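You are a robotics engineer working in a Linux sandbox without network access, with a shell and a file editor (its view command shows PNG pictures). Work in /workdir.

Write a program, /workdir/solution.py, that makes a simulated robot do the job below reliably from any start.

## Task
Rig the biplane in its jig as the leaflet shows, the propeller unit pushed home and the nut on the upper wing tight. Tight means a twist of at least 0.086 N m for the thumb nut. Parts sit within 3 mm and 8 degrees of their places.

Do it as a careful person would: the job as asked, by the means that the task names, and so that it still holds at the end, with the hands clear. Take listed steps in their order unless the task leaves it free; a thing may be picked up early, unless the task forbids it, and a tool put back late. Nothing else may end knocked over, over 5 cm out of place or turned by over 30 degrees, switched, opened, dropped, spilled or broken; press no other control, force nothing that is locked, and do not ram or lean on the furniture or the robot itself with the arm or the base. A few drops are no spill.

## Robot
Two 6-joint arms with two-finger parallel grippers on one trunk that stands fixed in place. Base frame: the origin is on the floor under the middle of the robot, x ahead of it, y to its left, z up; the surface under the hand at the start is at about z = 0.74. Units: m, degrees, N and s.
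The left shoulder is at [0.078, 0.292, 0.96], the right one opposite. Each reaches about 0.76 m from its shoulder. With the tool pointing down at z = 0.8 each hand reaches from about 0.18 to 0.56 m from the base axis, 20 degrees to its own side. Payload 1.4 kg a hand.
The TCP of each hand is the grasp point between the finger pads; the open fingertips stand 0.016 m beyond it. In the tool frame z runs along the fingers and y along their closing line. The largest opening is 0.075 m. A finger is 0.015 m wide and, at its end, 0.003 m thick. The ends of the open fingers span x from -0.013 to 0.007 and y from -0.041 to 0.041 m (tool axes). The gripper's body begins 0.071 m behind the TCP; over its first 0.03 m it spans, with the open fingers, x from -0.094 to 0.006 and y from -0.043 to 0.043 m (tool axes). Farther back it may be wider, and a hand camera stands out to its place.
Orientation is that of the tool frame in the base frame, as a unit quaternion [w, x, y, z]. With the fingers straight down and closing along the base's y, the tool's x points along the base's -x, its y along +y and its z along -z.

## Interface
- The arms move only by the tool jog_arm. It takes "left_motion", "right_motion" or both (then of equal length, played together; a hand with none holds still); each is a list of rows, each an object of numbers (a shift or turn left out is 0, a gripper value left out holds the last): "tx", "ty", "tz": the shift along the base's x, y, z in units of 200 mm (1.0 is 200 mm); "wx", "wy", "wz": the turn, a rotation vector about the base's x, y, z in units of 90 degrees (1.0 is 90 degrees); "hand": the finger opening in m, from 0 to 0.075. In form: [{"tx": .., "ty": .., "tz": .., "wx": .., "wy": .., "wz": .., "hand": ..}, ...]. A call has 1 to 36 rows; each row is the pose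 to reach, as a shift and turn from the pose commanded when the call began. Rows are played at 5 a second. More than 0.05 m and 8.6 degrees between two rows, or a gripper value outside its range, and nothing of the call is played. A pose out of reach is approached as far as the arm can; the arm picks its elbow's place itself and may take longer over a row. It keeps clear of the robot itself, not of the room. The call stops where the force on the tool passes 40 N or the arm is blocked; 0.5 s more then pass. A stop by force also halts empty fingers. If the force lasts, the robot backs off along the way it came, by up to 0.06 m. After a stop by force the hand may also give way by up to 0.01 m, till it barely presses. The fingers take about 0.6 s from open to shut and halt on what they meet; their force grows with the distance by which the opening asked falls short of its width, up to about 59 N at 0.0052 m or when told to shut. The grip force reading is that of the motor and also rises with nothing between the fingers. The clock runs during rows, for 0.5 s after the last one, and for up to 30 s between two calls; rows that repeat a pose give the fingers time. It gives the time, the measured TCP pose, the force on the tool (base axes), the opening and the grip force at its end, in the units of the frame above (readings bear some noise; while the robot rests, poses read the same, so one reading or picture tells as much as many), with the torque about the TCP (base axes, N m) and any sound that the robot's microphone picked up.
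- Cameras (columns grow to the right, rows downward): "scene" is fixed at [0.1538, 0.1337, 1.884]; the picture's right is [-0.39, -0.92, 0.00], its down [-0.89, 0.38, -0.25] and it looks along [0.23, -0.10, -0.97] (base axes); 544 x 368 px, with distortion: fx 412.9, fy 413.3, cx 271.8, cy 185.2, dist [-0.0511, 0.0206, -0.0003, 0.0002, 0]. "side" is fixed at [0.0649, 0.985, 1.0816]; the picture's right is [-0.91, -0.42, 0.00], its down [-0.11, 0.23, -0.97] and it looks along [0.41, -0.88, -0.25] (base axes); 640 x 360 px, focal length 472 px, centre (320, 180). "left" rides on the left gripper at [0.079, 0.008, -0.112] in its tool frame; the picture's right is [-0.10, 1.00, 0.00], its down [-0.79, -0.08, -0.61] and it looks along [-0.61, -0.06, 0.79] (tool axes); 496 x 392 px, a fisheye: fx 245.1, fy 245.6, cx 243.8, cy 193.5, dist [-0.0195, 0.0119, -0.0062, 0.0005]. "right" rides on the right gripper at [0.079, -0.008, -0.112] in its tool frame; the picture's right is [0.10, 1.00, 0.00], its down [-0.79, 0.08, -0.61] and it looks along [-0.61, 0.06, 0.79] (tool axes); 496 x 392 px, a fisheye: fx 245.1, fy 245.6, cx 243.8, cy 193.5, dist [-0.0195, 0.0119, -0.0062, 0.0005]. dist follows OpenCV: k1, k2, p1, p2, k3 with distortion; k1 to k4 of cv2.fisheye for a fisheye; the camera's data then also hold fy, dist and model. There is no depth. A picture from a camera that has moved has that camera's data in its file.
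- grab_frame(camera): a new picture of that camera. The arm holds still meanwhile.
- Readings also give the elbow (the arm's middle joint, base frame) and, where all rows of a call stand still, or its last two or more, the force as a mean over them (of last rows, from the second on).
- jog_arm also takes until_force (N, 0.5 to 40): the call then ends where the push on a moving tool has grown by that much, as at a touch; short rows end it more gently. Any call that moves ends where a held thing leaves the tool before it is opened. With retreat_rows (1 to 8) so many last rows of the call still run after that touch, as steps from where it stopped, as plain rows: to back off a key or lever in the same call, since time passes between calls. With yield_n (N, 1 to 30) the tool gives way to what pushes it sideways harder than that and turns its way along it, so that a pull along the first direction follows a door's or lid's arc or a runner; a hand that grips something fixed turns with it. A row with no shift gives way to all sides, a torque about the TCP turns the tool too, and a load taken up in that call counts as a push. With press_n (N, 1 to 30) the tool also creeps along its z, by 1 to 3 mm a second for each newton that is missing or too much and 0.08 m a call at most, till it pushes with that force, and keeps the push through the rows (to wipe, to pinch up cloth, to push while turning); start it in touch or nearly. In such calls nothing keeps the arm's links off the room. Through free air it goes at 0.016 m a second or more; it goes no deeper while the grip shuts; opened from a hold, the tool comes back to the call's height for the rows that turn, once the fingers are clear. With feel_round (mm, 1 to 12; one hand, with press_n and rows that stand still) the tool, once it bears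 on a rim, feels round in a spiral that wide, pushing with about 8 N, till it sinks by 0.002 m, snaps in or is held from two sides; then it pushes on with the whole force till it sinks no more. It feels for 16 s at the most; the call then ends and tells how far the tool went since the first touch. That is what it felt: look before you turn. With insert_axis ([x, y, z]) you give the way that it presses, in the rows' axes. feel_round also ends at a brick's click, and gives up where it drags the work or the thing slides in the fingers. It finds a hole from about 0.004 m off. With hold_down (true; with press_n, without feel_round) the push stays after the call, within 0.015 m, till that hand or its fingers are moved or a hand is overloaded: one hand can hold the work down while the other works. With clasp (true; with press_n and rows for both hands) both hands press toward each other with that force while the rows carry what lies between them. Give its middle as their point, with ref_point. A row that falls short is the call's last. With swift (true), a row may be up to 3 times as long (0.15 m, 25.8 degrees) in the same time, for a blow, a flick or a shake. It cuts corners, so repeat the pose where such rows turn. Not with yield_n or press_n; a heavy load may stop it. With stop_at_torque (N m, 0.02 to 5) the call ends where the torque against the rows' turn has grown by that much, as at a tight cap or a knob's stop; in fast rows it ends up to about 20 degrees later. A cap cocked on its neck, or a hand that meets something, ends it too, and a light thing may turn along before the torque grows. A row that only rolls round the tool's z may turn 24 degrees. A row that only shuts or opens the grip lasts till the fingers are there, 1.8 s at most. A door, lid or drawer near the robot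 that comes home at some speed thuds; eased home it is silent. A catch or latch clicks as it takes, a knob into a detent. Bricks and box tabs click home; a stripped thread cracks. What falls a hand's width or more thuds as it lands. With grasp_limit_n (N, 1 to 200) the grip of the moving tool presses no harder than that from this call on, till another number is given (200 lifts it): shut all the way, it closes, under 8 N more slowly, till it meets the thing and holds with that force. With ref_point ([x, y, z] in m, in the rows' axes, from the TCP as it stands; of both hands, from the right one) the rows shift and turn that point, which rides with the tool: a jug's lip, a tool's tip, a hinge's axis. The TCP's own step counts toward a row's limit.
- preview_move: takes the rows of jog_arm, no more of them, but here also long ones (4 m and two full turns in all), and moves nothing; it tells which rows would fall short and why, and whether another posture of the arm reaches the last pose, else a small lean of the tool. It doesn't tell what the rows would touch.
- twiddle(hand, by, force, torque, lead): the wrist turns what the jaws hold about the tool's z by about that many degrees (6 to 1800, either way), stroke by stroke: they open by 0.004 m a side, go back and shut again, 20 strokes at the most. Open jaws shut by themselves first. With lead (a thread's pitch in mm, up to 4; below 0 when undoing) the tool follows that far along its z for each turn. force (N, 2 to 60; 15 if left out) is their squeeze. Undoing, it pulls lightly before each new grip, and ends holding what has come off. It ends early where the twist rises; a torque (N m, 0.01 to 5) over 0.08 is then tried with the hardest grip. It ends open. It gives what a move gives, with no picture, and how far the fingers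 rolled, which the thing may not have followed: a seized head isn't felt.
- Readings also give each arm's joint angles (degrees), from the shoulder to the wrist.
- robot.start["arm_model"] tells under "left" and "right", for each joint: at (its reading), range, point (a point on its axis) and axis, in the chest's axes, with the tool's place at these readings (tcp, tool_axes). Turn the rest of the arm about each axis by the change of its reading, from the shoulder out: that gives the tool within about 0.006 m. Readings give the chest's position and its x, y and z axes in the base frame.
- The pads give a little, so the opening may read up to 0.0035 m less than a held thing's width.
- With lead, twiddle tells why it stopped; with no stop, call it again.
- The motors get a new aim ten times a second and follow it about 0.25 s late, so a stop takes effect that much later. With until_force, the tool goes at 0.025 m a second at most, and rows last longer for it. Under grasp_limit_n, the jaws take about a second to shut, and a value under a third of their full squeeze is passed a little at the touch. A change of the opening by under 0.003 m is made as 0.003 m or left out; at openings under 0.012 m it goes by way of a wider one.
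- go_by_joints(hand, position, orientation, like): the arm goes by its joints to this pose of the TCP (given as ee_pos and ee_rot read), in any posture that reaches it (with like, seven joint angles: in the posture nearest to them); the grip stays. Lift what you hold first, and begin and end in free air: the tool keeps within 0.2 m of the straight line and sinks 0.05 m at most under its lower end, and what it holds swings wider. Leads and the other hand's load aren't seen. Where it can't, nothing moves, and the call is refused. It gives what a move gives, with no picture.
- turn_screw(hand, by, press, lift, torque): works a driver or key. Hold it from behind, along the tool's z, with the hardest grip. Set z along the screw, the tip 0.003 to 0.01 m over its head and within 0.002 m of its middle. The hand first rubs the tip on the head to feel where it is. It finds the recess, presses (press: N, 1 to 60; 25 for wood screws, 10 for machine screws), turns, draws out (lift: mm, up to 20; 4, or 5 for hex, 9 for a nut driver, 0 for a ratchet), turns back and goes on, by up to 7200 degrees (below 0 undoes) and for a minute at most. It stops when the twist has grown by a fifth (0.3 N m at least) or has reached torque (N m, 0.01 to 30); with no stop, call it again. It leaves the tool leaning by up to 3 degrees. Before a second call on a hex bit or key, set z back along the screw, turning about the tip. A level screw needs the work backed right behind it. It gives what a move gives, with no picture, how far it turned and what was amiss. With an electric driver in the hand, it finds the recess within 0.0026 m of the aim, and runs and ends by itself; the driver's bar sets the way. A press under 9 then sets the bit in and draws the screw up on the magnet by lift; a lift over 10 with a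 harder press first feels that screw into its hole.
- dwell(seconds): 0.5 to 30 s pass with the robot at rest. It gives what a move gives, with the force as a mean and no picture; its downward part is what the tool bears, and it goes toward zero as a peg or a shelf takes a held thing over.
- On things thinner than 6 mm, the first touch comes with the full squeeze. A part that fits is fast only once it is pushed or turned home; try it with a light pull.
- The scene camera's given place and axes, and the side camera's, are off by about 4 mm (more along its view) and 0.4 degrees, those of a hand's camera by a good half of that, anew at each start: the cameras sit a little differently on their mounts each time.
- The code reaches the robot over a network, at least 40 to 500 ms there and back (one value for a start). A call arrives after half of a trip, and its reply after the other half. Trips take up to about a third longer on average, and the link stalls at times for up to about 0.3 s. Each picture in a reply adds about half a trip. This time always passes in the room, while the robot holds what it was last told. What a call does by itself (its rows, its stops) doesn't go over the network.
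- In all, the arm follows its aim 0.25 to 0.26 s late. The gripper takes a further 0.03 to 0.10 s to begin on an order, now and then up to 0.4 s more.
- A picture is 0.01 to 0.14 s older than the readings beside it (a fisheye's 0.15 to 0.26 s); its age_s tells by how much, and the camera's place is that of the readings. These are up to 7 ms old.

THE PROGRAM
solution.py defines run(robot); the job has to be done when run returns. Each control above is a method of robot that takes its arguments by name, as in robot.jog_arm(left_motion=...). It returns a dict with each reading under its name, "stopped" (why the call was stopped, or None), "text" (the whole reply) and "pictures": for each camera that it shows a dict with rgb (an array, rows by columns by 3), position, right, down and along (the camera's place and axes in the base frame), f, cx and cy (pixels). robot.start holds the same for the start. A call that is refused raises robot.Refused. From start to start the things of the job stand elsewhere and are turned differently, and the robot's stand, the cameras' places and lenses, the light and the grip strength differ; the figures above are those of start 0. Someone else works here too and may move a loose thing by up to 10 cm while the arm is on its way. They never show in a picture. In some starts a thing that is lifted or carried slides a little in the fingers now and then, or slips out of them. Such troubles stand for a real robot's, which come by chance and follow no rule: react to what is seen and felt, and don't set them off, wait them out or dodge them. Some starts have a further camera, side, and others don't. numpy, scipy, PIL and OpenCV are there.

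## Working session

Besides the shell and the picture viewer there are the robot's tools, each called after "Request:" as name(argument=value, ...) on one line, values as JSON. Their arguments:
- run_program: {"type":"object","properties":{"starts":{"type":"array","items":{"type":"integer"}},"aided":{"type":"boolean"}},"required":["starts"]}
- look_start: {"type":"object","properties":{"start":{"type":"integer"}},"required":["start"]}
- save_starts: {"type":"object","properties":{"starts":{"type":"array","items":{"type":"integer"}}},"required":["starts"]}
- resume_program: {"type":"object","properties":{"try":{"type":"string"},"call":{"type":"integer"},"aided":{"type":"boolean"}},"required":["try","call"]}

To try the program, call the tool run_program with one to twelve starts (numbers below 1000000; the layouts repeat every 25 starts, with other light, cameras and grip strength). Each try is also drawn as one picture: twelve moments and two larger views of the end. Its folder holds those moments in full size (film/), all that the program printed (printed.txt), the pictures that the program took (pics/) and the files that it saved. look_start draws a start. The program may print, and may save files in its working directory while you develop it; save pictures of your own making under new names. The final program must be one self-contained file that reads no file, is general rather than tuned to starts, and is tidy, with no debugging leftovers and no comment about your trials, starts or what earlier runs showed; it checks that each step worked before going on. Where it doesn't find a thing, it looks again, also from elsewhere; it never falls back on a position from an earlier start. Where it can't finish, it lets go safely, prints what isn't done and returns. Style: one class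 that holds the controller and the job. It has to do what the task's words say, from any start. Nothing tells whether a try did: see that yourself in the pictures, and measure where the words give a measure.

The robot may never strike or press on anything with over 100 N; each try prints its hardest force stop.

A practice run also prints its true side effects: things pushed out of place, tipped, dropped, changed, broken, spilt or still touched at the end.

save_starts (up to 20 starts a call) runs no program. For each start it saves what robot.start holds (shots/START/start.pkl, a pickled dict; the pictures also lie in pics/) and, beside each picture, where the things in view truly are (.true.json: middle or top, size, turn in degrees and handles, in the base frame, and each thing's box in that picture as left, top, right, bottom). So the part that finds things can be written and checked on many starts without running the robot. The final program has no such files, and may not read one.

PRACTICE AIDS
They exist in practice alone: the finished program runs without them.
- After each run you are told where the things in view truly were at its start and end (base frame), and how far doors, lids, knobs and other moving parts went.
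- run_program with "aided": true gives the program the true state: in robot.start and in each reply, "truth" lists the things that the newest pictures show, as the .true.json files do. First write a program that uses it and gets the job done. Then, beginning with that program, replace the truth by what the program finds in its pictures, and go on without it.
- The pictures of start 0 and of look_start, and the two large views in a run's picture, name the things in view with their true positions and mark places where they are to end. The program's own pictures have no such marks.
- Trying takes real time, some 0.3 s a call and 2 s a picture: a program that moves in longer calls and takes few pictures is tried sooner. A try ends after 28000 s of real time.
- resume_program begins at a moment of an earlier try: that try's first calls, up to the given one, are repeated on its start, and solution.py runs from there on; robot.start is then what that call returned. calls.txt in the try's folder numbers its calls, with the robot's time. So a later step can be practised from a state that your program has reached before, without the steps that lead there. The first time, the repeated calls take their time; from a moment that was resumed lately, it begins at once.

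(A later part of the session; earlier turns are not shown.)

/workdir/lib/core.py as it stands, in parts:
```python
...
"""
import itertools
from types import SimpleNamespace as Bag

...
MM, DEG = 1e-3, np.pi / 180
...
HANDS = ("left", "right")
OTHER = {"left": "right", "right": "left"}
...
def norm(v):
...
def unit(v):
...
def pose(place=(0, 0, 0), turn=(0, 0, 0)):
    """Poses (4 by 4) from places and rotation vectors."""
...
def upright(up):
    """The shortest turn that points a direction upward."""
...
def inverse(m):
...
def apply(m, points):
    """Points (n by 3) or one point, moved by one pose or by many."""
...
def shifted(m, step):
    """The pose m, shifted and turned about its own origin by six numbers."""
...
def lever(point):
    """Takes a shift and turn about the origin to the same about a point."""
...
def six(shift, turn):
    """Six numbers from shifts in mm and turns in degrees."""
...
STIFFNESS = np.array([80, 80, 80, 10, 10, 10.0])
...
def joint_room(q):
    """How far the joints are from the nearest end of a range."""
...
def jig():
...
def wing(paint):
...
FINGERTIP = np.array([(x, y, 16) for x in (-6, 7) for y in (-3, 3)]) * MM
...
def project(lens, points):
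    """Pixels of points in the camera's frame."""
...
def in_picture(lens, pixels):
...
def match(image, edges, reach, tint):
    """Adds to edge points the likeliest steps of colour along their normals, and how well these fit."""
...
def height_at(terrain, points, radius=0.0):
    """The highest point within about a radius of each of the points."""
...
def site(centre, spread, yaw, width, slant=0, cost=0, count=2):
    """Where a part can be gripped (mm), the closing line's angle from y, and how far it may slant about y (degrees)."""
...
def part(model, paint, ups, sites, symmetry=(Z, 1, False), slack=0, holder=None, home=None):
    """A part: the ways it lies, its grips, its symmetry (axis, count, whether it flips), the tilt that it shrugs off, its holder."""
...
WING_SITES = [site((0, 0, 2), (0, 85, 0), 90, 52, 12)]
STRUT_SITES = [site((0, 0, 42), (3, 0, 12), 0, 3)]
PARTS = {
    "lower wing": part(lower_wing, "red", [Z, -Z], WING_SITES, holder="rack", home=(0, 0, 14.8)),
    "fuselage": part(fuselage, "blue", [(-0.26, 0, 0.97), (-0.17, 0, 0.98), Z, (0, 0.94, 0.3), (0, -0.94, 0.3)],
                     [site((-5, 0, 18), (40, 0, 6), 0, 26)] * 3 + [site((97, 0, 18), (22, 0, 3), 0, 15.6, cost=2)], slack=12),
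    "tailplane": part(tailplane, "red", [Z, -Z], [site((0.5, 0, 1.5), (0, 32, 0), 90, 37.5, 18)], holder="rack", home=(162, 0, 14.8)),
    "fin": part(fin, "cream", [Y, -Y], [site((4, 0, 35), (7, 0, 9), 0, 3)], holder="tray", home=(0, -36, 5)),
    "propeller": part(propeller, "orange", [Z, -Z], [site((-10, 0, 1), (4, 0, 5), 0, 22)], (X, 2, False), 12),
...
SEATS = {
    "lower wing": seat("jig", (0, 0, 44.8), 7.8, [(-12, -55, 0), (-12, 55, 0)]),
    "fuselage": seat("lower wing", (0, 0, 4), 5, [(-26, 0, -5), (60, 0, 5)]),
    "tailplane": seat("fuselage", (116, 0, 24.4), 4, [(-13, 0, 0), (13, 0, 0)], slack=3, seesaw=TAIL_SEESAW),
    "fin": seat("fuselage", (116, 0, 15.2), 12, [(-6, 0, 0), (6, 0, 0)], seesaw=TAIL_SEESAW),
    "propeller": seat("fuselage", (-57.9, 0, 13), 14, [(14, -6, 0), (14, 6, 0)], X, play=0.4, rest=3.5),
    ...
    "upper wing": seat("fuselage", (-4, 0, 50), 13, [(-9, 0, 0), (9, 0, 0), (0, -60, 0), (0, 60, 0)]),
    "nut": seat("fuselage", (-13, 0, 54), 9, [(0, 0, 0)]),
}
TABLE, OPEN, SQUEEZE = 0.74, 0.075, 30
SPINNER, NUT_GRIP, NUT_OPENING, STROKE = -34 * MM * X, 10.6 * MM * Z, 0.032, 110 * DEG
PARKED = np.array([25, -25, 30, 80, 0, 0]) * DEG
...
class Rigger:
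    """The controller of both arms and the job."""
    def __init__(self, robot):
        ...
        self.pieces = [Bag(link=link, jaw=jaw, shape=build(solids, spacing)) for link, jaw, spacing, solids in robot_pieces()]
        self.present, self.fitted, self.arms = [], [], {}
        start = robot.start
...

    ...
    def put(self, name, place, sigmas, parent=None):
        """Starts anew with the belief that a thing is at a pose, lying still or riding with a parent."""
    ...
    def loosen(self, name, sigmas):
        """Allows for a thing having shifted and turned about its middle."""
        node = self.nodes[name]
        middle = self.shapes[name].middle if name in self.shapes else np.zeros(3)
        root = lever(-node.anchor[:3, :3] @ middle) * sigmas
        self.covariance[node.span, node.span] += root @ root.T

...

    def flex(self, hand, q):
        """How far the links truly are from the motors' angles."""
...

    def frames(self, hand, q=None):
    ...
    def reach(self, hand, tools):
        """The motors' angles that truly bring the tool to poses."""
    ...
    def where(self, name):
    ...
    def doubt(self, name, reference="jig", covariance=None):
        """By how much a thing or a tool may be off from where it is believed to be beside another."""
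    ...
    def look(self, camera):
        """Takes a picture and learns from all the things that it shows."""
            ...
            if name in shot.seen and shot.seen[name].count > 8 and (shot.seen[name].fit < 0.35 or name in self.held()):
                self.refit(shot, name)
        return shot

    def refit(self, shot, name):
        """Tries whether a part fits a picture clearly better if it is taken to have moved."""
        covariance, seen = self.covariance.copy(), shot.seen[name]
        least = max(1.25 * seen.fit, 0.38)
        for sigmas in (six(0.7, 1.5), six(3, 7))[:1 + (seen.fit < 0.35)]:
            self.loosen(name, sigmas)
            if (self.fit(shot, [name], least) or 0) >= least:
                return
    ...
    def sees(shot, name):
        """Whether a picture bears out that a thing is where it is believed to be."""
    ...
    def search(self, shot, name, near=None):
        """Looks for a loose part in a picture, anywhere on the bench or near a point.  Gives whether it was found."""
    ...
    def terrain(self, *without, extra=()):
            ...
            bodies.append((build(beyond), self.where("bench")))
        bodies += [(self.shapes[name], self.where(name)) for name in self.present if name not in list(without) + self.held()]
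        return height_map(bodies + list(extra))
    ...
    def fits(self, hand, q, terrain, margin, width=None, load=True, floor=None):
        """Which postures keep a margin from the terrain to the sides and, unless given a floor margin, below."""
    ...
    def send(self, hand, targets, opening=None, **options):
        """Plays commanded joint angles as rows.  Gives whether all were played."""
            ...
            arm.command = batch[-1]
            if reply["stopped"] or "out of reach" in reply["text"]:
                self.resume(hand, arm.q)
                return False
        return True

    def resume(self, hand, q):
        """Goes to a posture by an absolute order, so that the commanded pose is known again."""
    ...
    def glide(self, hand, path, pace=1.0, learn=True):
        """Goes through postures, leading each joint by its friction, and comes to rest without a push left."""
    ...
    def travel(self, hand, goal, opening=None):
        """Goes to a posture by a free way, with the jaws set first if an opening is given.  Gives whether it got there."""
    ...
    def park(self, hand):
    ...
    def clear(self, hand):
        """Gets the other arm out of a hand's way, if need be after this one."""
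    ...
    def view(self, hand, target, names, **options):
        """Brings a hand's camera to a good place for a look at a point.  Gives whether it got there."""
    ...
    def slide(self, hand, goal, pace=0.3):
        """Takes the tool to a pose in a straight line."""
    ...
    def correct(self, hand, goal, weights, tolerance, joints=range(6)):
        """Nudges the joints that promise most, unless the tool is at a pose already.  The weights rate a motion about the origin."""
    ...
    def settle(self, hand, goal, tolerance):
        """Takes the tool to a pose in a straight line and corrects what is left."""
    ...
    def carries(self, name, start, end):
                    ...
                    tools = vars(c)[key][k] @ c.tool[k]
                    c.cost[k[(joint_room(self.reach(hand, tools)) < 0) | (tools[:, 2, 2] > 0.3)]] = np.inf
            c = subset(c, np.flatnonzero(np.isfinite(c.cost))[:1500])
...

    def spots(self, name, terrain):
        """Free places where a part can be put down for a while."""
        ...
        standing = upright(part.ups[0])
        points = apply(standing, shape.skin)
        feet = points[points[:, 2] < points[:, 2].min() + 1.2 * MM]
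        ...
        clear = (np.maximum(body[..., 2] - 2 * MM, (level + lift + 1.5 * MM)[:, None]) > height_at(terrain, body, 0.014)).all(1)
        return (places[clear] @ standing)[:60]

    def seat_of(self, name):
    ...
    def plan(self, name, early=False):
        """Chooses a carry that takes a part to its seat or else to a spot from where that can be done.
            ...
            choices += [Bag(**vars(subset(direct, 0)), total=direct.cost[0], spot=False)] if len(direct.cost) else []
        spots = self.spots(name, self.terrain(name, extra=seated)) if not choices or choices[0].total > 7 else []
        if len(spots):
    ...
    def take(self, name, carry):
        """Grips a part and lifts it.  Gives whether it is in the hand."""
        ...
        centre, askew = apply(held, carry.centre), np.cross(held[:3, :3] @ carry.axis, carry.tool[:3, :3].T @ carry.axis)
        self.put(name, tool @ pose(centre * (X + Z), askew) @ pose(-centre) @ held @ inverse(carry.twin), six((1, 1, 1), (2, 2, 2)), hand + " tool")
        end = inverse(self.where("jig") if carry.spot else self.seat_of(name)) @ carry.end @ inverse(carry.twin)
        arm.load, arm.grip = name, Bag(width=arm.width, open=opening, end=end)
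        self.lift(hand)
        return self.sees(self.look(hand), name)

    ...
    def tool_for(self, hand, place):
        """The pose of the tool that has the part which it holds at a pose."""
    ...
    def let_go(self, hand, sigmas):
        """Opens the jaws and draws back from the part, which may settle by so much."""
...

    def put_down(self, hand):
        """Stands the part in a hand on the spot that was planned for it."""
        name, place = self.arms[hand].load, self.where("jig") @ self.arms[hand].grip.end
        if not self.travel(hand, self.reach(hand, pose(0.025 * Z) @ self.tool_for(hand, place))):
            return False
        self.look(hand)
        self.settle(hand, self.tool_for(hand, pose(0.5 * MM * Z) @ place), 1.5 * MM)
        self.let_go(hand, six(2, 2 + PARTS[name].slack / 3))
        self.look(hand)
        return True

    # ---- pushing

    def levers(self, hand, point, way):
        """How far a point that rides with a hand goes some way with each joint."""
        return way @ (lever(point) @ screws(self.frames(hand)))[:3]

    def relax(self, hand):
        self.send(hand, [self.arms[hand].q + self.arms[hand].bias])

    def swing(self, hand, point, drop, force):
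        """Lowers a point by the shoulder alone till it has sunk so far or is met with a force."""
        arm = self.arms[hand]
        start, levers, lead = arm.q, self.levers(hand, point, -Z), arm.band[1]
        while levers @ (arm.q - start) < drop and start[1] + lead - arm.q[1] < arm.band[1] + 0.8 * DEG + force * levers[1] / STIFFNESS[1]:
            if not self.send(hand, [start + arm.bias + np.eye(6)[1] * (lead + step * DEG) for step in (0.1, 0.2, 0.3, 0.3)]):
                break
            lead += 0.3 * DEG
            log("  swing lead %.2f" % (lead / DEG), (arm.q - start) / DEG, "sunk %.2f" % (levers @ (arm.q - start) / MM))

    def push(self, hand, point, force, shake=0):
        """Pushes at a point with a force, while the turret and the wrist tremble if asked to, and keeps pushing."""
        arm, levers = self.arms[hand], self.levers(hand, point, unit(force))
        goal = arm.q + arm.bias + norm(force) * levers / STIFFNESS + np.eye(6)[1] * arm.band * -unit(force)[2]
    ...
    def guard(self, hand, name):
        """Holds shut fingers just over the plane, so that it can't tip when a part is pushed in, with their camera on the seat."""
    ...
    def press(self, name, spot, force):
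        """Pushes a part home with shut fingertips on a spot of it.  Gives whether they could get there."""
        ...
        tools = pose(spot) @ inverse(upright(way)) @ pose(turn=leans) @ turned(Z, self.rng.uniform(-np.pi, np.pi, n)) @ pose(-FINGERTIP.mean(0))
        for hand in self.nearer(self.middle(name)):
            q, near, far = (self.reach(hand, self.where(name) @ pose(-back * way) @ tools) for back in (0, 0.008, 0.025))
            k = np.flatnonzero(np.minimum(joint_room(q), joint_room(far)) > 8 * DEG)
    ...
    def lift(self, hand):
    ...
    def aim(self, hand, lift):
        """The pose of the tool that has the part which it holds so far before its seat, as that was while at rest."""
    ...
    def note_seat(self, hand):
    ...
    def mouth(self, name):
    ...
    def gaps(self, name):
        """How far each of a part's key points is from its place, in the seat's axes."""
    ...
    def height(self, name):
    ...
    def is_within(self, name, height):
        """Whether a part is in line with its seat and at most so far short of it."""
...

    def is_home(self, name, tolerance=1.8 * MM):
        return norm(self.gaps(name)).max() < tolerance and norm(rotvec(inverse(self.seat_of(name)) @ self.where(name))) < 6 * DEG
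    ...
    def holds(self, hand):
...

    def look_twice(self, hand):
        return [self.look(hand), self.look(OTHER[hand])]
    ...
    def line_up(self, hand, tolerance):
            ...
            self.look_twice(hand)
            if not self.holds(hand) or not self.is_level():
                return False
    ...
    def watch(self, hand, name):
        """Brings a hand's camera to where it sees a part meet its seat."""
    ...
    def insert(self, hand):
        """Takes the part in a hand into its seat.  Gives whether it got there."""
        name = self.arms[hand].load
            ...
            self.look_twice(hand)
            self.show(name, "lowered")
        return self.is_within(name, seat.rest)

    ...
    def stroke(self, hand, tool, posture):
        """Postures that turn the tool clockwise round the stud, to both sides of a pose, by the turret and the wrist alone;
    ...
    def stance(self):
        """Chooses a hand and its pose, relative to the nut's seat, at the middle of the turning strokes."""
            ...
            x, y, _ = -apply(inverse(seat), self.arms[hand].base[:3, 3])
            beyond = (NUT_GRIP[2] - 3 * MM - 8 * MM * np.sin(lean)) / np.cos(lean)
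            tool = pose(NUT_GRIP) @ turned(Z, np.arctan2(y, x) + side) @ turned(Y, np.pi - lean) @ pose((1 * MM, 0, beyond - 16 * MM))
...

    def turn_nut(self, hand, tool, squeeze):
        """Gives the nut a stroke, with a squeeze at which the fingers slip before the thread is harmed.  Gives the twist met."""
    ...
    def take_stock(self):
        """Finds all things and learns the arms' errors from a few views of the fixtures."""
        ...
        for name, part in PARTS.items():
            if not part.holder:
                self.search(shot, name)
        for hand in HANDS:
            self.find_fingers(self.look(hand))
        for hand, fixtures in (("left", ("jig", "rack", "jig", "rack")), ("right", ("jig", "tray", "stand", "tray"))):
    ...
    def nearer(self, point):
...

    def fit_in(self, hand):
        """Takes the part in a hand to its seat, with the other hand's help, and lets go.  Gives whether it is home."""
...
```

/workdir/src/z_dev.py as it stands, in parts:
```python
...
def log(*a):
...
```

```bash
cd /workdir; grep -H SOUND runs/*/log.txt | cut -c1-200; for r in 030 031 032; do echo == $r; grep -v "look\|nudge" runs/${r}_start9/log.txt | cut -c1-170 | tail -14; done; python3 - <<'E'
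import pickle
f=open('/workdir/runs/039_start9/replies.pkl','rb')
try:
    while True:
        c,k,kw,r=pickle.load(f)
        if c in(783,902):
            for t in r.get('truth',[]):
                if 'prop' in t['name']: print(c,t)
except EOFError: pass
E
```

```text
runs/026_start9/log.txt:[381] SOUND ['heard: thud, thud']
runs/029_start9/log.txt:[401] SOUND ['heard: thud, thud']
== 030
[400]      gaps [ 0.61  0.02 -0.23  0.55 -0.09  0.27] rot [-0.35 -0.33 -0.11] doubt 0.35
[401] force 24 [-18.7, 1.2, 2.9] lag [ -4.06  -0.78  -3.25 -18.95 -11.64  -0.51]
[405]     now gaps [0.79 0.58 0.32 0.69 0.57 0.35] rot [ 0.15 -2.25  0.5 ] doubt 0.45
[405]      gaps [ 0.67  0.2  -0.19  0.62  0.04  0.22] rot [-0.28 -0.27 -0.14] doubt 0.34
[406] force -2 [0.9, 0.3, 1.3] lag [0.15 0.41 0.41 1.61 1.19 0.2 ]
[410]     now gaps [0.25 0.5  0.17 0.14 0.5  0.16] rot [-0.01 -1.81  0.54] doubt 0.43
[410]      gaps [ 0.67  0.25 -0.23  0.63  0.04  0.16] rot [-0.26 -0.26 -0.17] doubt 0.34
[411] force 30 [-24.8, 2.8, 3.4] lag [ -5.23  -1.05  -3.94 -24.16 -14.44  -0.76]
[415]     now gaps [0.8  0.34 0.36 0.67 0.33 0.32] rot [-0.18 -1.92  0.64] doubt 0.43
[415]      gaps [ 0.72  0.33 -0.13  0.69  0.12  0.15] rot [-0.24 -0.19 -0.17] doubt 0.34
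[416] force -2 [0.7, 1.8, 1.5] lag [0.1  0.42 0.38 1.57 1.21 0.18]
[420]     now gaps [ 0.12  0.41  0.11 -0.01  0.41  0.07] rot [-0.19 -1.57  0.65] doubt 0.42
[420]      gaps [ 0.73  0.37 -0.19  0.7   0.09  0.09] rot [-0.26 -0.19 -0.21] doubt 0.34
[420] MARK end clock 687.6
== 031
[406]      gaps [ 0.62  0.2  -0.22  0.6   0.06 -0.06] rot [-0.36 -0.11 -0.14] doubt 0.35
[406] MARK pushed clock 683.9
[409]     pulled gaps [-4.91 -0.38  0.49 -4.87 -0.38  0.51] rot [ 0.07 -3.35 -0.18] doubt 0.42
[409]      gaps [ 0.57  0.15 -0.19  0.56  0.01 -0.08] rot [-0.37 -0.07 -0.14] doubt 0.34
[414] pull 3
[414]     pulled gaps [-1.33  0.29 -0.43 -1.53  0.29 -0.49] rot [-0.29 -2.22  0.98] doubt 0.41
[414]      gaps [ 0.49  0.15 -0.3   0.47 -0.06 -0.13] rot [-0.39 -0.11 -0.19] doubt 0.35
[418] pull 5
[418]     pulled gaps [-2.    0.32 -0.56 -2.22  0.31 -0.65] rot [-0.4  -1.7   1.06] doubt 0.41
[418]      gaps [ 0.46  0.16 -0.37  0.43 -0.09 -0.16] rot [-0.43 -0.14 -0.22] doubt 0.35
[422] pull 8
[422]     pulled gaps [-2.39  0.36 -0.45 -2.64  0.35 -0.56] rot [-0.51 -1.29  1.19] doubt 0.41
[422]      gaps [ 0.41  0.15 -0.42  0.38 -0.17 -0.17] rot [-0.46 -0.17 -0.27] doubt 0.35
[422] MARK end clock 700.3
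== 032
[401]     pushed gaps [-0.21 -0.35 -1.95 -0.21 -0.35 -2.09] rot [-0.68  0.06 -0.03] doubt 2.13
[401]      gaps [ 0.35 -0.03  0.16  0.37  0.13 -0.02] rot [-0.34  0.12  0.07] doubt 0.35
[402] force 32 [-27.5, 1.0, 1.3] lag [-5.52 -1.1  -3.37 -9.13 -3.93 -0.54]
[403]     pushing gaps [ 0.33 -0.44 -1.22  0.41 -0.44 -1.37] rot [-0.71  0.14 -0.38] doubt 2.17
[403]      gaps [0.37 0.01 0.25 0.4  0.19 0.02] rot [-0.31  0.15  0.08] doubt 0.35
[406]     pushed gaps [-0.49 -0.23 -2.35 -0.51 -0.23 -2.49] rot [-0.65 -0.09  0.08] doubt 2.21
[406]      gaps [ 0.34 -0.07  0.19  0.36  0.14  0.05] rot [-0.33  0.1   0.1 ] doubt 0.35
[407] MARK pressed clock 690.2
[414] settle right True [-0.69 -0.24  0.52  0.21  0.54  0.03] in 4
[418] settle right True [ 0.46 -0.36 -0.31 -0.03  0.16 -0.01] in 2
[420]     before gaps [-0.44 -0.68 -1.31 -0.47 -0.68 -1.43] rot [-0.57 -2.48  0.14] doubt 0.49
[424]     pulled gaps [-7.96 -0.63 -1.5  -8.09 -0.63 -1.62] rot [-0.56 -3.07  0.64] doubt 0.72
[424]      gaps [ 0.18 -0.06 -0.09  0.18  0.14 -0.12] rot [-0.28  0.02  0.1 ] doubt 0.33
[424] MARK end clock 713.9
783 {'name': 'propeller unit', 'centre': [0.396, -0.034, 0.8], 'size': [0.096, 0.048, 0.022], 'yaw': -90.0, 'tilt': 3, 'foot_top_z': [0.788, 0.812]}
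902 {'name': 'propeller unit', 'centre': [0.392, -0.033, 0.799], 'size': [0.096, 0.048, 0.022], 'yaw': -93.0, 'tilt': 5, 'foot_top_z': [0.786, 0.812]}
```

```bash
cd /workdir; ls -t v | head -40; ls v | grep -i leaf; ls runs | head -12
```

```text
a.png
b.png
c.png
m18.png
m9.png
m0.png
002_start1
004_start16
005_start1
006_start19
006_start3
007_start16
008_start16
009_start36
010_start0
010_start9
011_start0
011_start9
```

```bash
cd /workdir; cat > /tmp/t3.py <<'E'
import sys,pickle,glob
sys.path.insert(0,'/workdir/lib')
from core import *
class R: pass
R.start=pickle.load(open('/workdir/runs/037_start9/start.pkl','rb'))
r=Rigger(R)
print(r.shapes['leaflet'].corners/MM)
best=[]
for f in sorted(glob.glob('/workdir/runs/0[123]*_start9/snaps/*.pkl'))[::3]:
    try: m,shot=pickle.load(open(f,'rb'))
    except Exception: continue
    if shot.camera=='scene' or 'leaflet' not in m['present']: continue
    try:
        vars(r).update(m)
        c=apply(inverse(r.where(shot.camera))@r.where('leaflet'),r.shapes['leaflet'].corners)
    except Exception: continue
    p=project(shot.lens,c)
    if in_picture(shot.lens,p).mean()>0.7: best.append((cv2.contourArea(cv2.convexHull(np.int32(p))),f))
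print(sorted(best)[::-1][:8])
E
python3 /tmp/t3.py; cat tools/ortho.py | head -30
```

```text
[[ -68. -211.    0.]
 [ -65. -211.    0.]
 [  15. -211.  290.]
 [  18. -211.  290.]
 [ -68.  211.    0.]
 [ -65.  211.    0.]
 [  15.  211.  290.]
 [  18.  211.  290.]]
[(76127.0, '/workdir/runs/021_start9/snaps/0254.pkl'), (73502.0, '/workdir/runs/022_start9/snaps/0251.pkl'), (72451.0, '/workdir/runs/022_start9/snaps/0240.pkl'), (70331.5, '/workdir/runs/021_start9/snaps/0243.pkl'), (69614.0, '/workdir/runs/022_start9/snaps/0231.pkl'), (69460.0, '/workdir/runs/021_start9/snaps/0232.pkl'), (69140.0, '/workdir/runs/021_start9/snaps/0220.pkl'), (68843.0, '/workdir/runs/023_start9/snaps/0246.pkl')]
"""ortho.py name axis level u0 u1 v0 v1 cols px_per_mm run:call[+call..]... -> v/a.png : picture(s) projected on a plane of a thing's frame, ticks every 5 mm"""
import sys; sys.path.insert(0,'/workdir/lib')
from dbg import *
name=sys.argv[1].replace('_',' '); axis=int(sys.argv[2]); level=float(sys.argv[3]); u0,u1,v0,v1=map(float,sys.argv[4:8]); cols=int(sys.argv[8]); s=float(sys.argv[9])
ims=[]
for it in sys.argv[10:]:
    lv=level
    if '@' in it: it,lv=it.split('@'); lv=float(lv)
    run,calls=it.split(':'); acc=[]
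    for c in calls.split('+'):
        r,shot=load(run,c)
        U,V=np.meshgrid(np.arange(u0,u1,1/s),np.arange(v1,v0,-1/s))
        P=np.insert(np.stack([U,V],-1),axis,lv,-1)*MM
        px=project(shot.lens,apply(inverse(r.where(shot.camera))@r.where(name),P)).astype(np.float32)
        acc.append(cv2.remap(shot.image,px,None,cv2.INTER_CUBIC))
    im=np.mean(acc,0)[...,::-1]; im=np.clip((np.maximum(im,0)/np.percentile(im,99.5))**.65*255,0,255).astype(np.uint8).copy()
    for u in np.arange(np.ceil(u0/5)*5,u1,5):
        for v in np.arange(np.ceil(v0/5)*5,v1,5):
            x,y=int(round((u-u0)*s)),int(round((v1-v)*s)); cv2.circle(im,(x,y),1,(0,255,255) if u%10 or v%10 else (0,0,255),-1)
        if u%10==0: cv2.putText(im,'%d'%u,(int((u-u0)*s)-8,im.shape[0]-3),0,.38,(255,255,0),1)
    for v in np.arange(np.ceil(v0/10)*10,v1,10): cv2.putText(im,'%d'%v,(1,int((v1-v)*s)+4),0,.38,(255,255,0),1)
    cv2.putText(im,it[:20],(25,12),0,.4,(255,0,255),1); ims.append(im)
cv2.imwrite('/workdir/v/a.png',tile(ims,cols))
```

```bash
cd /workdir; cat > /tmp/t3.py <<'E'
import sys,pickle,glob
sys.path.insert(0,'/workdir/lib')
from core import *
class R: pass
R.start=pickle.load(open('/workdir/runs/037_start9/start.pkl','rb'))
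r=Rigger(R)
s=2.6
U,V=np.meshgrid(np.arange(211,-211,-1/s),np.arange(290,0,-1/s))
P=np.stack([-68+83*V/290,U,V],-1)*MM
out=np.zeros(U.shape+(3,),np.float32); best=np.zeros(U.shape)
for f in sorted(glob.glob('/workdir/runs/0[23]*_start9/snaps/*.pkl'))[::5]:
    try: m,shot=pickle.load(open(f,'rb'))
    except Exception: continue
    if shot.camera=='scene' or 'leaflet' not in m['present']: continue
    try:
        vars(r).update(m); T=inverse(r.where(shot.camera))@r.where('leaflet')
    except Exception: continue
    c=apply(T,np.array([[-30,0,140],[-50,0,60.]])*MM); p=project(shot.lens,c)
    if not in_picture(shot.lens,p).all(): continue
    n=T[:3,:3]@unit(np.array([290,0,-83.])); sc=abs(unit(c[0])@n)/norm(c[0])**2
    if sc>best.max():
        best[:]=sc; px=project(shot.lens,apply(T,P)).astype(np.float32); out=cv2.remap(shot.image,px,None,cv2.INTER_CUBIC); w=f
print(w,best.max())
cv2.imwrite('/workdir/v/a.png',np.clip(out[...,::-1]*1.15,0,255).astype(np.uint8))
E
python3 /tmp/t3.py
```

```text
/workdir/runs/020_start9/snaps/0300.pkl 26.875036634696627
```

View /workdir/v/a.png

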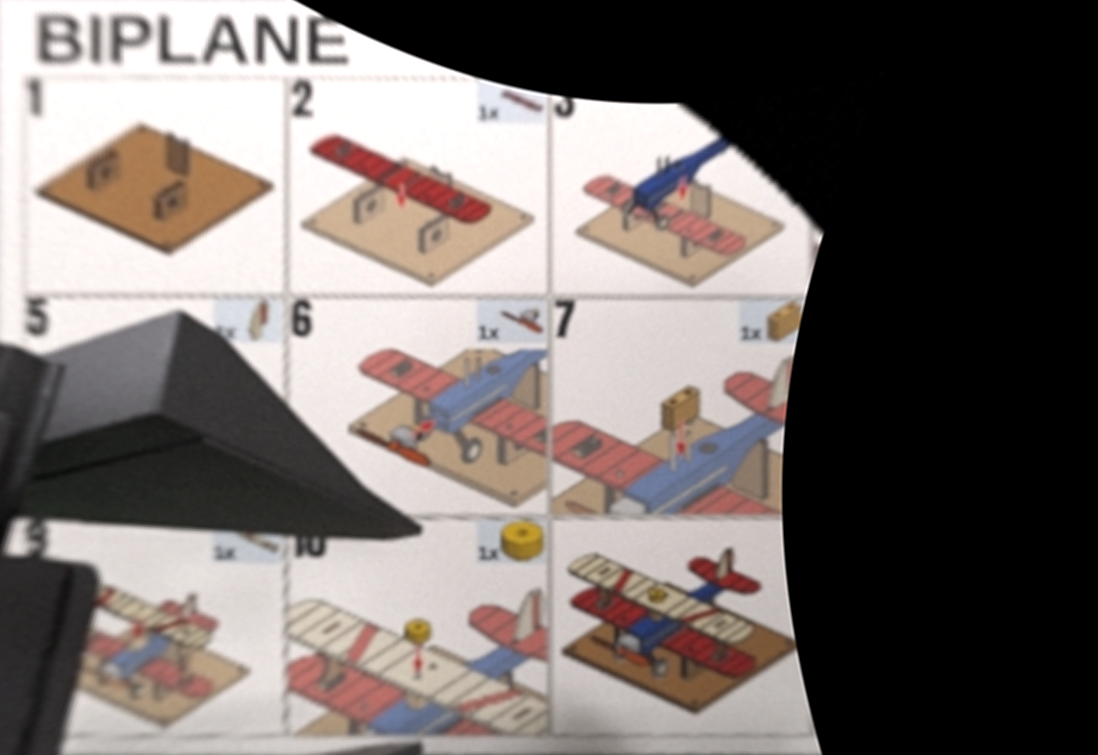

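```bash
cd /workdir; rm -f resume.txt; cp -r src /tmp/src_ctx8; python3 - <<'E'
import sys; sys.path.insert(0,'tools')
from ed import *
# ---- kit
sub('d_kit.py','"nut": seat("fuselage", (-13, 0, 54), 9, [(0, 0, 0)]),','"nut": seat("fuselage", (-13, 0, 58.8), 4.2, [(0, 0, 0)]),')
sub('d_kit.py','SPINNER, NUT_GRIP, NUT_OPENING, STROKE = -34 * MM * X, 10.6 * MM * Z, 0.032, 110 * DEG',
'''SPINNER, PAD = -34 * MM * X, 8 * MM * Z
# The nut's seat is where its thread takes; from there it is turned down onto the wing.
THREAD, NUT_GRIP, NUT_OPENING, STROKE = 4.8 * MM, 5.8 * MM * Z, 0.032, 110 * DEG''')
sub('d_kit.py','STRUT_SITES = [site((0, 0, 42), (3, 0, 12), 0, 3)]','STRUT_SITES = [site((0, 0, 42), (3, 0, 12), 0, 3)] * 2 + [site((0, 0, 35), (0, 0, 9), 90, 12, cost=3)]')
sub('d_kit.py','[site((4, 0, 35), (7, 0, 9), 0, 3)], holder="tray", home=(0, -36, 5)),','[site((4, 0, 35), (7, 0, 9), 0, 3)] * 2 + [site((5, 0, 27), (0, 0, 5), 90, 28.5, 13, 3)],\n                holder="tray", home=(0, -36, 5)),')
# ---- sense
sub('e_sense.py','self.present, self.fitted, self.arms = [], [], {}','self.present, self.fitted, self.unsure, self.tight, self.arms = [], [], set(), False, {}')
sub('e_sense.py','''        """Allows for a thing having shifted and turned about its middle."""
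        node = self.nodes[name]
        middle = self.shapes[name].middle if name in self.shapes else np.zeros(3)
        root = lever(-node.anchor[:3, :3] @ middle) * sigmas
''','''        """Allows for a thing having shifted and turned about its middle, or about the pads that hold it."""
        node = self.nodes[name]
        middle = node.anchor[:3, :3] @ self.shapes[name].middle if name in self.shapes else np.zeros(3)
        root = lever(node.anchor[:3, 3] - PAD if name in self.held() else -middle) * sigmas
''')
sub('e_sense.py','''    def flex(self''','''    def riders(self, *names):
        """Some things and all that is fitted on them."""
        on_top = [other for other in self.fitted if self.nodes[other].parent in names]
        return list(names) + (self.riders(*on_top) if on_top else [])

    def flex(self''')
sub('e_sense.py','''                self.refit(shot, name)
        return shot
''','''                self.refit(shot, name)
        self.unsure |= {name for name in parts if name in shot.seen and shot.seen[name].count > 12 and shot.seen[name].fit < 0.2}
        return shot
''')
sub('e_sense.py','''        least = max(1.25 * seen.fit, 0.38)
        for sigmas in (six(0.7, 1.5), six(3, 7))[:1 + (seen.fit < 0.35)]:
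            self.loosen(name, sigmas)
''','''        least = max(1.25 * seen.fit, 0.55 if name in self.fitted[2:] else 0.38)
        sigmas = six((0.7, 0.3, 0.7), (1, 2, 1)) if name in self.held() else six(0.7, 1.5)
        for size in (1, 4.5)[:1 + (seen.fit < 0.35)]:
            self.loosen(name, size * sigmas)
''')
# ---- move
sub('f_move.py','for name in self.present if name not in list(without) + self.held()]','for name in self.present if name not in self.riders(*without, *filter(None, self.held()))]')
sub('f_move.py','''            if reply["stopped"] or "out of reach" in reply["text"]:
                self.resume(hand, arm.q)
                return False
        return True
''','''            halted = reply["stopped"] or "out of reach" in reply["text"]
            if halted:
                self.resume(hand, arm.q)
            self.check_loads()
            if halted:
                return False
        return True

    def check_loads(self):
        """Notices when jaws have lost their part, and expects that to lie below them."""
        for arm in self.arms.values():
            if arm.load and arm.width < 0.6 * arm.grip.width:
                name, place, terrain = arm.load, self.where(arm.load), self.terrain()
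                points = apply(place, self.shapes[name].skin)
                place[2, 3] -= max((points[:, 2] - np.maximum(height_at(terrain, points), TABLE)).min(), 0)
                arm.load = None
                self.put(name, place, six(3, 7))
                raise RuntimeError(f"the {name} slipped out of the fingers")
''')
# ---- hold
sub('g_hold.py','''                    c.cost[k[(joint_room(self.reach(hand, tools)) < 0) | (tools[:, 2, 2] > 0.3)]] = np.inf''',
'''                    c.cost[k[(joint_room(self.reach(hand, tools)) < 0) | (tools[:, 2, 2] > 0.3) | bool(self.arms[hand].load)]] = np.inf''')
cut('g_hold.py','    def spots(self','        points = apply(standing, shape.skin)','''    def stopovers(self, name, terrain):
        """Places where a part can wait for another grip."""
        if PARTS[name].holder == "tray":
            sockets = [strut for strut in ("left strut", "right strut") if strut not in self.fitted and strut != name]
            return np.array([self.seat_of(strut) for strut in sockets]).reshape(-1, 4, 4)
        return self.spots(name, terrain)

    def spots(self, name, terrain):
        """Free places on the bench or the rack where a part can lie."""
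        n, shape, standing = 4000, self.shapes[name], upright(PARTS[name].ups[0])
''')
sub('g_hold.py','''        return (places[clear] @ standing)[:60]
''','''        places = (places[clear] @ standing)[:60]
        if PARTS[name].holder == "rack":
            racked = self.where("rack") @ pose(np.outer(np.linspace(0, 162, 19), X) * MM + PARTS[name].home[2] * MM * Z)
            body = apply(racked, shape.skin)
            places = np.concatenate([racked[(height_at(terrain, body, 0.01) < body[..., 2] + 1.5 * MM).all(1)], places[:20]])
        return places
''')
sub('g_hold.py','spots = self.spots(name, self.terrain(name, extra=seated)) if','spots = self.stopovers(name, self.terrain(name, extra=seated)) if')
sub('g_hold.py','''        self.put(name, tool @ pose(centre * (X + Z), askew) @ pose(-centre) @ held @ inverse(carry.twin), six((1, 1, 1), (2, 2, 2)), hand + " tool")
        end = inverse(self.where("jig") if carry.spot else self.seat_of(name)) @ carry.end @ inverse(carry.twin)
        arm.load, arm.grip = name, Bag(width=arm.width, open=opening, end=end)
''','''        end = inverse(self.where("jig") if carry.spot else self.seat_of(name)) @ carry.end @ inverse(carry.twin)
        arm.load, arm.grip = name, Bag(width=arm.width, open=opening, end=end, tries=0 if not carry.spot else 2)
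        self.put(name, tool @ pose(centre * (X + Z), askew) @ pose(-centre) @ held @ inverse(carry.twin), six(1, 2), hand + " tool")
''')
cut('g_hold.py','    def put_down(self','    # ---- pushing','''    def put_down(self, hand):
        """Stands the part in a hand on the spot that was planned for it.  Gives whether it could get there."""
        name, place = self.arms[hand].load, self.where("jig") @ self.arms[hand].grip.end
        if not self.allows(hand, place) or not self.travel(hand, self.reach(hand, pose(0.025 * Z) @ self.tool_for(hand, place))):
            return False
        self.look(hand)
        self.settle(hand, self.tool_for(hand, pose(0.5 * MM * Z) @ place), 1.5 * MM)
        self.let_go(hand, six(2, 2 + PARTS[name].slack / 3))
        self.look(hand)
        return True

    def allows(self, hand, places, margin=0):
        """Whether a hand, as it now holds its part, can bring it to one pose or to each of many and let go there."""
        arm, tools = self.arms[hand], self.tool_for(hand, places).reshape(-1, 4, 4)
        good = joint_room(self.reach(hand, pose(0.02 * Z) @ tools)) > 0
        good[good] = self.fits(hand, self.reach(hand, tools[good]), self.terrain(), margin - 1 * MM, arm.width + 0.008, False, margin - 1 * MM)
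        return good

    def set_aside(self, hand):
        """Lays the part in a hand on a free spot, as nearly level as its grip allows."""
        n, name = 3000, self.arms[hand].load
        shape, spots = self.shapes[name], self.spots(name, self.terrain())
        if len(spots) and self.clear(hand):
            spots, tilts = self.rng.choice(spots, n), unit(self.rng.normal(size=(n, 3)) * (X + Y)) * np.linspace(0, 1.15, n)[:, None]**2
            places = shifted(spots @ pose(shape.middle), np.c_[0 * tilts, tilts]) @ pose(-shape.middle)
            places[:, 2, 3] += apply(spots, shape.corners)[..., 2].min(1) - apply(places, shape.corners)[..., 2].min(1)
            for place in places[self.allows(hand, places, 2.5 * MM)][:4]:
                self.arms[hand].grip.end = inverse(self.where("jig")) @ place
                if self.put_down(hand):
                    return
        raise RuntimeError(f"there is no room to put the {name} down")

''')
cut('g_hold.py','    def is_home(self','    def look_twice','''    def is_home(self, name, slack=1 * MM):
        tilt = norm(np.cross(self.seat_of(name)[:3, 2], self.where(name)[:3, 2]))
        return self.is_within(name, SEATS[name].rest + slack) and tilt < 6.5 * DEG and self.where(name)[2, 2] > 0

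    def is_level(self):
        """Whether the plane rests in its jig."""
        return all(self.is_home(name) for name in itertools.takewhile(self.fitted.__contains__, ("lower wing", "fuselage")))

''')
sub('g_hold.py','if not self.holds(hand) or not self.is_level():','if not self.is_level():')
sub('g_hold.py','"""Takes the part in a hand into its seat.  Gives whether it got there."""','"""Takes the part in a hand into its seat.  Gives whether it is in far enough to be let go."""')
sub('g_hold.py','''            self.show(name, "lowered")
        return self.is_within(name, seat.rest)''','''            self.show(name, "lowered")
        return self.is_within(name, inside)''')
sub('g_hold.py','''        for hand in self.nearer(self.middle(name)):
            q, near, far''','''        for hand in (hand for hand in self.nearer(self.middle(name)) if not self.arms[hand].load):
            q, near, far''')
# ---- nut
sub('g_nut.py','beyond = (NUT_GRIP[2] - 3 * MM - 8 * MM * np.sin(lean)) / np.cos(lean)','beyond = (NUT_GRIP[2] + THREAD - 2.5 * MM - 8 * MM * np.sin(lean)) / np.cos(lean)')
cut('g_nut.py','    def turn_nut(self',None,'''    def turn_nut(self, hand, tool, squeeze, steps):
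        """Gives the nut a stroke or its first steps.  The fingers slip before the thread is harmed.  Gives the twist met."""
        arm = self.arms[hand]
        self.loosen("nut", six(0.3, 0.5))
        self.look(hand)
        seat = self.seat_of("nut")
        for _ in range(6):
            path = self.stroke(hand, tool, arm.q)[0][:steps + 1]
            goal = self.frames(hand, path[0])[6]
            goal[2, 3] = (seat @ tool)[2, 3]
            if self.correct(hand, goal, np.diag([1, 1, 0.55, 0, 0, 0]) @ lever(apply(seat, NUT_GRIP)), 1.3 * MM, (0, 2, 3, 4)):
                break
        self.send(hand, [arm.command] * 6, 0, grasp_limit_n=squeeze)
        held = arm.width > 0.016 and self.glide(hand, path[1:], learn=False) and arm.width > 0.016
        twist = (STIFFNESS * (path[-1] - arm.q)) @ (path[-1] - path[-2]) / (STROKE / 8)
        log("stroke %d twist %.3f" % (squeeze, twist), "width %.1f" % (arm.width / MM), "nut", self.gaps("nut")[0] / MM, "tip", apply(inverse(seat) @ self.where(hand + " tool"), FINGERTIP.mean(0)) / MM)
        self.send(hand, [arm.q + arm.bias] * 2, NUT_OPENING)
        if not held:
            self.lift(hand)
            raise RuntimeError("the fingers lost the nut")
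        self.glide(hand, path[-2::-1])
        return twist

    def tighten(self):
        """Runs the nut down its stud till it resists, and then gives it a short, firm stroke."""
        hand, tool, posture = self.stance()
        log("stance", hand, posture / DEG)
        if not self.clear(hand) or not self.travel(hand, self.reach(hand, pose(0.03 * Z) @ self.frames(hand, self.stroke(hand, tool, posture)[0][0])[6]), NUT_OPENING):
            raise RuntimeError("there is no way to the nut")
        self.look(hand)
        self.settle(hand, self.frames(hand, self.stroke(hand, tool, posture)[0][0])[6], 1.2 * MM)
        self.checkpoint("stance")
        snug = False
        for count in range(45):
            twist = self.turn_nut(hand, tool, 24 + count // 10, 3) if snug else self.turn_nut(hand, tool, 16 + count // 10, 8)
            self.tight = snug and twist > 0.13 and self.height("nut") < 1.8 * MM - THREAD
            if self.tight:
                break
            snug = twist > 0.085
        self.lift(hand)
        if not self.tight:
            raise RuntimeError("the nut isn't tight")

''')
# ---- job
sub('h_job.py','''            if not part.holder:
                self.search(shot, name)
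''','''            if not part.holder:
                self.search(shot, name)
                self.unsure.add(name)
''')
cut('h_job.py','    def fit_in(self',None,'''    def fetch(self, name):
        """Gets a part into a hand with a grip that suits its seat, by way of other places if need be.  Gives the hand."""
        for _ in range(7):
            self.find(name)
            carry = self.plan(name)
            if carry is None and not any(self.held()):
                break
            if carry is None:
                self.set_aside(next(hand for hand in HANDS if self.arms[hand].load))
                continue
            hand = HANDS[carry.hand]
            if self.clear(hand) and self.take(name, carry) and not carry.spot:
                return hand
            if self.arms[hand].load and not (carry.spot and self.put_down(hand)):
                self.set_aside(hand)
        raise RuntimeError(f"the {name} couldn't be gripped")

    def fit_in(self, hand):
        """Takes the part in a hand into its seat, with the other hand's help, and lets go."""
        arm, other = self.arms[hand], OTHER[hand]
        name, seat = arm.load, SEATS[arm.load]
        arm.grip.tries += 1
        self.note_seat(hand)
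        if not (self.allows(hand, self.seat_of(name) @ arm.grip.end) and self.clear(hand)
                and self.travel(hand, self.reach(hand, self.aim(hand, seat.depth + 0.012)))):
            raise RuntimeError(f"there is no way to the seat of the {name}")
        self.look(hand)
        self.watch(other, name)
        guarding = seat.seesaw is not None and not self.arms[other].load and self.look_twice(hand) and self.guard(other, name)
        self.checkpoint("ready " + name)
        if self.insert(hand):
            self.checkpoint("inserted " + name)
            self.let_go(hand, six(1, 1.5))
        else:
            self.slide(hand, self.aim(hand, seat.depth + 0.015))
        if guarding:
            self.lift(other)
        if arm.load:
            raise RuntimeError(f"the {name} didn't go in")
        self.look_twice(hand)
        self.show(name, "released")

    def mount(self, name):
        """Fits a part and checks that it is home."""
        hand = next((hand for hand in HANDS if self.arms[hand].load == name), None)
        if hand and self.arms[hand].grip.tries > 1:
            self.set_aside(hand)
        self.fit_in(hand if name in self.held() else self.fetch(name))
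        if not self.is_home(name) and not (self.inspect(name) and self.is_home(name, 1.5 * MM)):
            raise RuntimeError(f"the {name} isn't home")
        self.fitted.append(name)
        self.unsure.discard(name)
        self.put(name, self.where(name), six(0.2, 0.3), SEATS[name].on)
        if name == "propeller":
            self.push_home()
        self.checkpoint("fitted " + name)

    def push_home(self):
        """Presses on the propeller's spinner till the cowling is at the nose."""
        for _ in range(3):
            if self.press("propeller", SPINNER, 15) and self.inspect("propeller") and self.is_within("propeller", 1.3 * MM):
                return
            self.show("propeller", "pressed")
        if not self.is_within("propeller", 2 * MM):
            raise RuntimeError("the propeller isn't pushed home")

    def make_room(self):
        """Looks up the parts whose places are in doubt, and moves those that would be in the way later on, or out of reach."""
        for name in [name for name in PARTS if name in self.unsure and name not in self.fitted + self.held()]:
            for _ in range(4):
                self.find(name)
                carry = None if PARTS[name].holder else self.plan(name, early=True)
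                if carry is None or not carry.spot:
                    break
                hand = HANDS[carry.hand]
                if self.clear(hand):
                    self.take(name, carry)
                if self.arms[hand].load and not self.put_down(hand):
                    self.set_aside(hand)
            self.unsure.discard(name)

    def review(self, names):
        """Checks that fitted parts are still home; those that aren't count as loose again."""
        for hand in HANDS:
            if not self.park(hand):
                self.lift(hand)
        hidden = ("pylon",) if "upper wing" in self.fitted else ()
        shots = [self.look(hand) for hand in HANDS if self.clear(hand) and self.view(hand, self.mouth("pylon"), names, distances=(0.22, 0.32))]
        for name in [name for name in reversed(PARTS) if name in names and name not in hidden]:
            if any(self.sees(shot, name) for shot in shots) and self.stays(name):
                continue
            self.put(name, self.seat_of(name) @ pose(-THREAD * Z * (name == "nut" and self.tight)), six(1.5, 2), SEATS[name].on)
            if not (self.inspect(name) and self.stays(name)):
                log("DISPLACED", name)
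                self.show(name)
                self.fitted.remove(name)
                self.put(name, self.where(name), six(1, 1.5))
            elif self.nodes[name].parent is None:
                self.put(name, self.where(name), six(0.2, 0.3), SEATS[name].on)

    def stays(self, name):
        """Whether a fitted part is where it should be."""
        if name == "nut":
            return norm(self.gaps(name)[0] * (X + Y)) < 2.5 * MM and self.height(name) < 2 * MM
        return self.is_home(name, 1.5 * MM)

    def carry_on(self, upset):
        """Does what is left of the job, after a check of the plane if something has gone wrong."""
        if "bench" not in self.present or self.doubt("tray") > 0.004:
            self.take_stock()
            self.checkpoint("stock")
        if upset and self.fitted:
            self.review(list(self.fitted))
        for name in PARTS:
            if name not in self.fitted:
                self.make_room()
                self.mount(name)
        if not self.tight:
            self.tighten()
            self.checkpoint("tight")
        self.review(list(self.fitted))
        if len(self.fitted) < len(PARTS):
            raise RuntimeError("a part has left its place")
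        if not self.is_within("propeller", 1.3 * MM):
            self.push_home()

    def work(self):
        """Does the job, going on after mishaps, and leaves the hands empty and clear."""
        troubles = []
        while len(troubles) < 14 and not (troubles and troubles.count(troubles[-1]) > 4):
            try:
                self.carry_on(bool(troubles))
                break
            except (RuntimeError, ValueError, self.robot.Refused) as trouble:
                log("TROUBLE", trouble if isinstance(trouble, RuntimeError) else traceback.format_exc())
                self.checkpoint("trouble")
                troubles.append(str(trouble))
        else:
            print("Not done:", ", ".join([f"{name} not fitted" for name in PARTS if name not in self.fitted] + ["nut not tight"] * (not self.tight) + troubles[-1:]))
        for hand in HANDS:
            self.put_away(hand)

    def put_away(self, hand):
        """Empties a hand and takes it clear of the work."""
        with contextlib.suppress(RuntimeError, ValueError, self.robot.Refused):
            if self.arms[hand].load:
                self.set_aside(hand)
        with contextlib.suppress(RuntimeError, ValueError, self.robot.Refused):
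            if not self.park(hand):
                self.lift(hand)
                self.park(hand)


def run(robot):
    Rigger(robot).work()
''')
sub('a_geometry.py','import itertools\n','import contextlib\nimport itertools\n')
E
cat > build.py <<'E'
import glob,sys,re
src=''.join(open(f).read() for f in sorted(glob.glob('/workdir/src/[a-x]_*.py')))
clean=''.join(l for l in src.splitlines(True) if not re.match(r'\s+(log|self\.show|self\.checkpoint)\(',l))
open('/workdir/lib/core.py','w').write(clean)
if len(sys.argv)>1 and sys.argv[1]=='final': open('/workdir/solution.py','w').write(clean)
else: open('/workdir/solution.py','w').write(src+open('/workdir/src/z_dev.py').read()+(open(sys.argv[1]).read() if len(sys.argv)>1 else ''))
E
python3 build.py; python3 -m pyflakes lib/core.py 2>&1 | head; cat /tmp/pl.py; cat lib/dbg.py
```

```text
python3.13: No module named pyflakes
import sys; sys.path.insert(0,'/workdir/lib')
from dbg import *
from truths import truth
def setup(i):
    r=Rigger(Still(i)); shot=r.find_bench(); tr=truth(i); f=tr['tail fin']['centre']; J=np.array([f[0]-.077,f[1]+.401,.74])
    ok=r.search(shot,'fuselage'); F=r.where('fuselage'); L=inverse(r.where('jig'))@r.where('leaflet'); L[0,3]=min(L[0,3],.26)
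    r.lay_out(pose(J)); r.put('leaflet',pose(J)@L,six(1,1))
    for n,k in(('fuselage','fuselage'),('propeller','propeller unit'),('pylon','wing pylon'),('nut','thumb nut')):
        t=tr[k]; m=turned(Z,(t['yaw']+90)*DEG)
        if n=='fuselage' and ok: m=F
        elif t['tilt']>60: m=m@turned(X,90*DEG)
        m[:3,3]=t['centre']-m[:3,:3]@r.shapes[n].middle
        if n=='fuselage' and ok: m[:3,3]=F[:3,3]; m[:2,3]+=(t['centre']-apply(F,r.shapes[n].middle))[:2]
        r.put(n,m,six(1,1))
    return r
def drop(r,n,p):
    m=p.end.copy()
    if PARTS[n].slack:
        m=m@inverse(p.twin); mid=apply(m,r.shapes[n].middle); m=upright(m[:3,:3]@np.array(PARTS[n].ups[0],float))@m; m[:3,3]+=mid-apply(m,r.shapes[n].middle)
        P=apply(m,r.shapes[n].skin); m[2,3]+=(height_at(r.terrain(n),P)-P[:,2]).max()
    r.put(n,m,six(1,1))
def show(r,n,p):
    if p is None: return '%s NONE'%n[:3]
    t=p.end@p.tool
    return '%s %s%s %.0f L%.0f'%(n[:3],'lr'[p.hand],'>SPOT'*p.spot,p.total,np.degrees(np.arccos(-t[2,2])))
if __name__=='__main__':
  for i in map(int,sys.argv[1:]):
    r=setup(i); t=time.time(); o=[]
    for n in('fuselage','propeller','pylon','nut'):
        p=r.plan(n,True)
        if p is None or p.spot: o.append('early '+show(r,n,p))
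        if p and p.spot: drop(r,n,p)
    for n in PARTS:
        for k in range(3):
            p=r.plan(n); o.append(show(r,n,p))
            if p is None or not p.spot: break
            drop(r,n,p)
        r.put(n,r.seat_of(n),six(1,1)); r.fitted.append(n)
    print(i,'|'.join(o),'%.0fs'%(time.time()-t),flush=True)
import sys,pickle,time,glob; sys.path.insert(0,'/workdir/lib'); sys.path.insert(0,'/workdir/tools')
from core import *
np.set_printoptions(precision=2,suppress=True,linewidth=170)
def tile(ims,cols):
    H=max(i.shape[0] for i in ims); W=max(i.shape[1] for i in ims)
    ims=[cv2.copyMakeBorder(i,0,H-i.shape[0]+2,0,W-i.shape[1]+2,0) for i in ims]
    while len(ims)%cols: ims.append(np.zeros_like(ims[0]))
    return np.vstack([np.hstack(ims[r:r+cols]) for r in range(0,len(ims),cols)])
def draw(r,shot,scale=1.5,box=None,names=None,gamma=.8,text='',dots=True):
    im=shot.image[...,::-1]; x0,y0,x1,y1=box or (0,0,im.shape[1],im.shape[0])
    im=cv2.copyMakeBorder(im,400,400,400,400,0)[y0+400:y1+400,x0+400:x1+400]
    im=np.clip((np.maximum(im,0)/max(np.percentile(im,99.5),1))**gamma*255,0,255).astype(np.uint8); im=cv2.resize(im,None,fx=scale,fy=scale,interpolation=cv2.INTER_CUBIC)
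    if dots:
        e=r.edges_of(shot.camera,names or r.present,max(1,5/scale))
        for u in (e.pixel-[x0,y0]+.5)*scale-.5:
            if 1<=u[0]<im.shape[1]-1 and 0<=u[1]<im.shape[0]-1: im[int(round(u[1])),int(round(u[0]))]=(255,255,0); im[int(round(u[1])),int(round(u[0]))-1]=(90,0,90)
    if shot.camera in HANDS: im=im[::-1,::-1].copy()
    cv2.putText(im,text,(3,14),0,0.5,(255,0,255),1); return im
def around(r,shot,point,half=.04,size=400,**kw):
    P=apply(inverse(r.where(shot.camera)),point); u=np.clip(np.round(project(shot.lens,P)).astype(int),-100,650); h=int(np.clip(half/norm(P)*shot.lens.focal[0],8,240))
    return draw(r,shot,size/(2*h),(u[0]-h,u[1]-h,u[0]+h,u[1]+h),**kw)
class Still:
    def __init__(s,i): s.start=pickle.load(open(f'/workdir/shots/{i}/start.pkl','rb'))
    def grab_frame(s,camera): return s.start
def ypr(m):
    return Rotation.from_matrix(m[:3,:3]).as_euler('ZYX',degrees=True)

def load(run,call):
    """Rigger and shot of a snapshot"""
    run=glob.glob('/workdir/runs/%s*'%run)[0]
    if not hasattr(load,'r'): load.r=Rigger(Still(0))
    r=Rigger.__new__(Rigger); vars(r).update(vars(load.r))
    mem,shot=pickle.load(open(f'{run}/snaps/{int(call):04d}.pkl','rb')); vars(r).update(mem); r.covariance=r.covariance.astype(float); shot.image=shot.image.astype(np.float32)
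    import os
    for n in filter(None,os.environ.get('RE','').replace('_',' ').split(',')):
        if n in r.present:
            for _ in range(2): r.loosen(n,six(1,1.5)); r.fit(shot,[n],0)
            if os.environ.get('SAY') and n in shot.seen: print(call,n,'%.0f %.2f'%(shot.seen[n].count,shot.seen[n].fit))
    return r,shot
def mark_of(run,call):
    run=glob.glob('/workdir/runs/%s*'%run)[0]
    r=Rigger(Still(0)); vars(r).update(pickle.load(open(f'{run}/marks/{int(call):04d}.pkl','rb'))); return r
def snaps(run): return sorted(int(f[-8:-4]) for f in glob.glob('/workdir/runs/%s*/snaps/*.pkl'%run))
def replies(run):
    out=[]
    with open(glob.glob('/workdir/runs/%s*'%run)[0]+'/replies.pkl','rb') as f:
        while True:
            try: out.append(pickle.load(f))
            except EOFError: return out
def mmdeg(v): return np.r_[v[:3]/MM,v[3:]/DEG]
```

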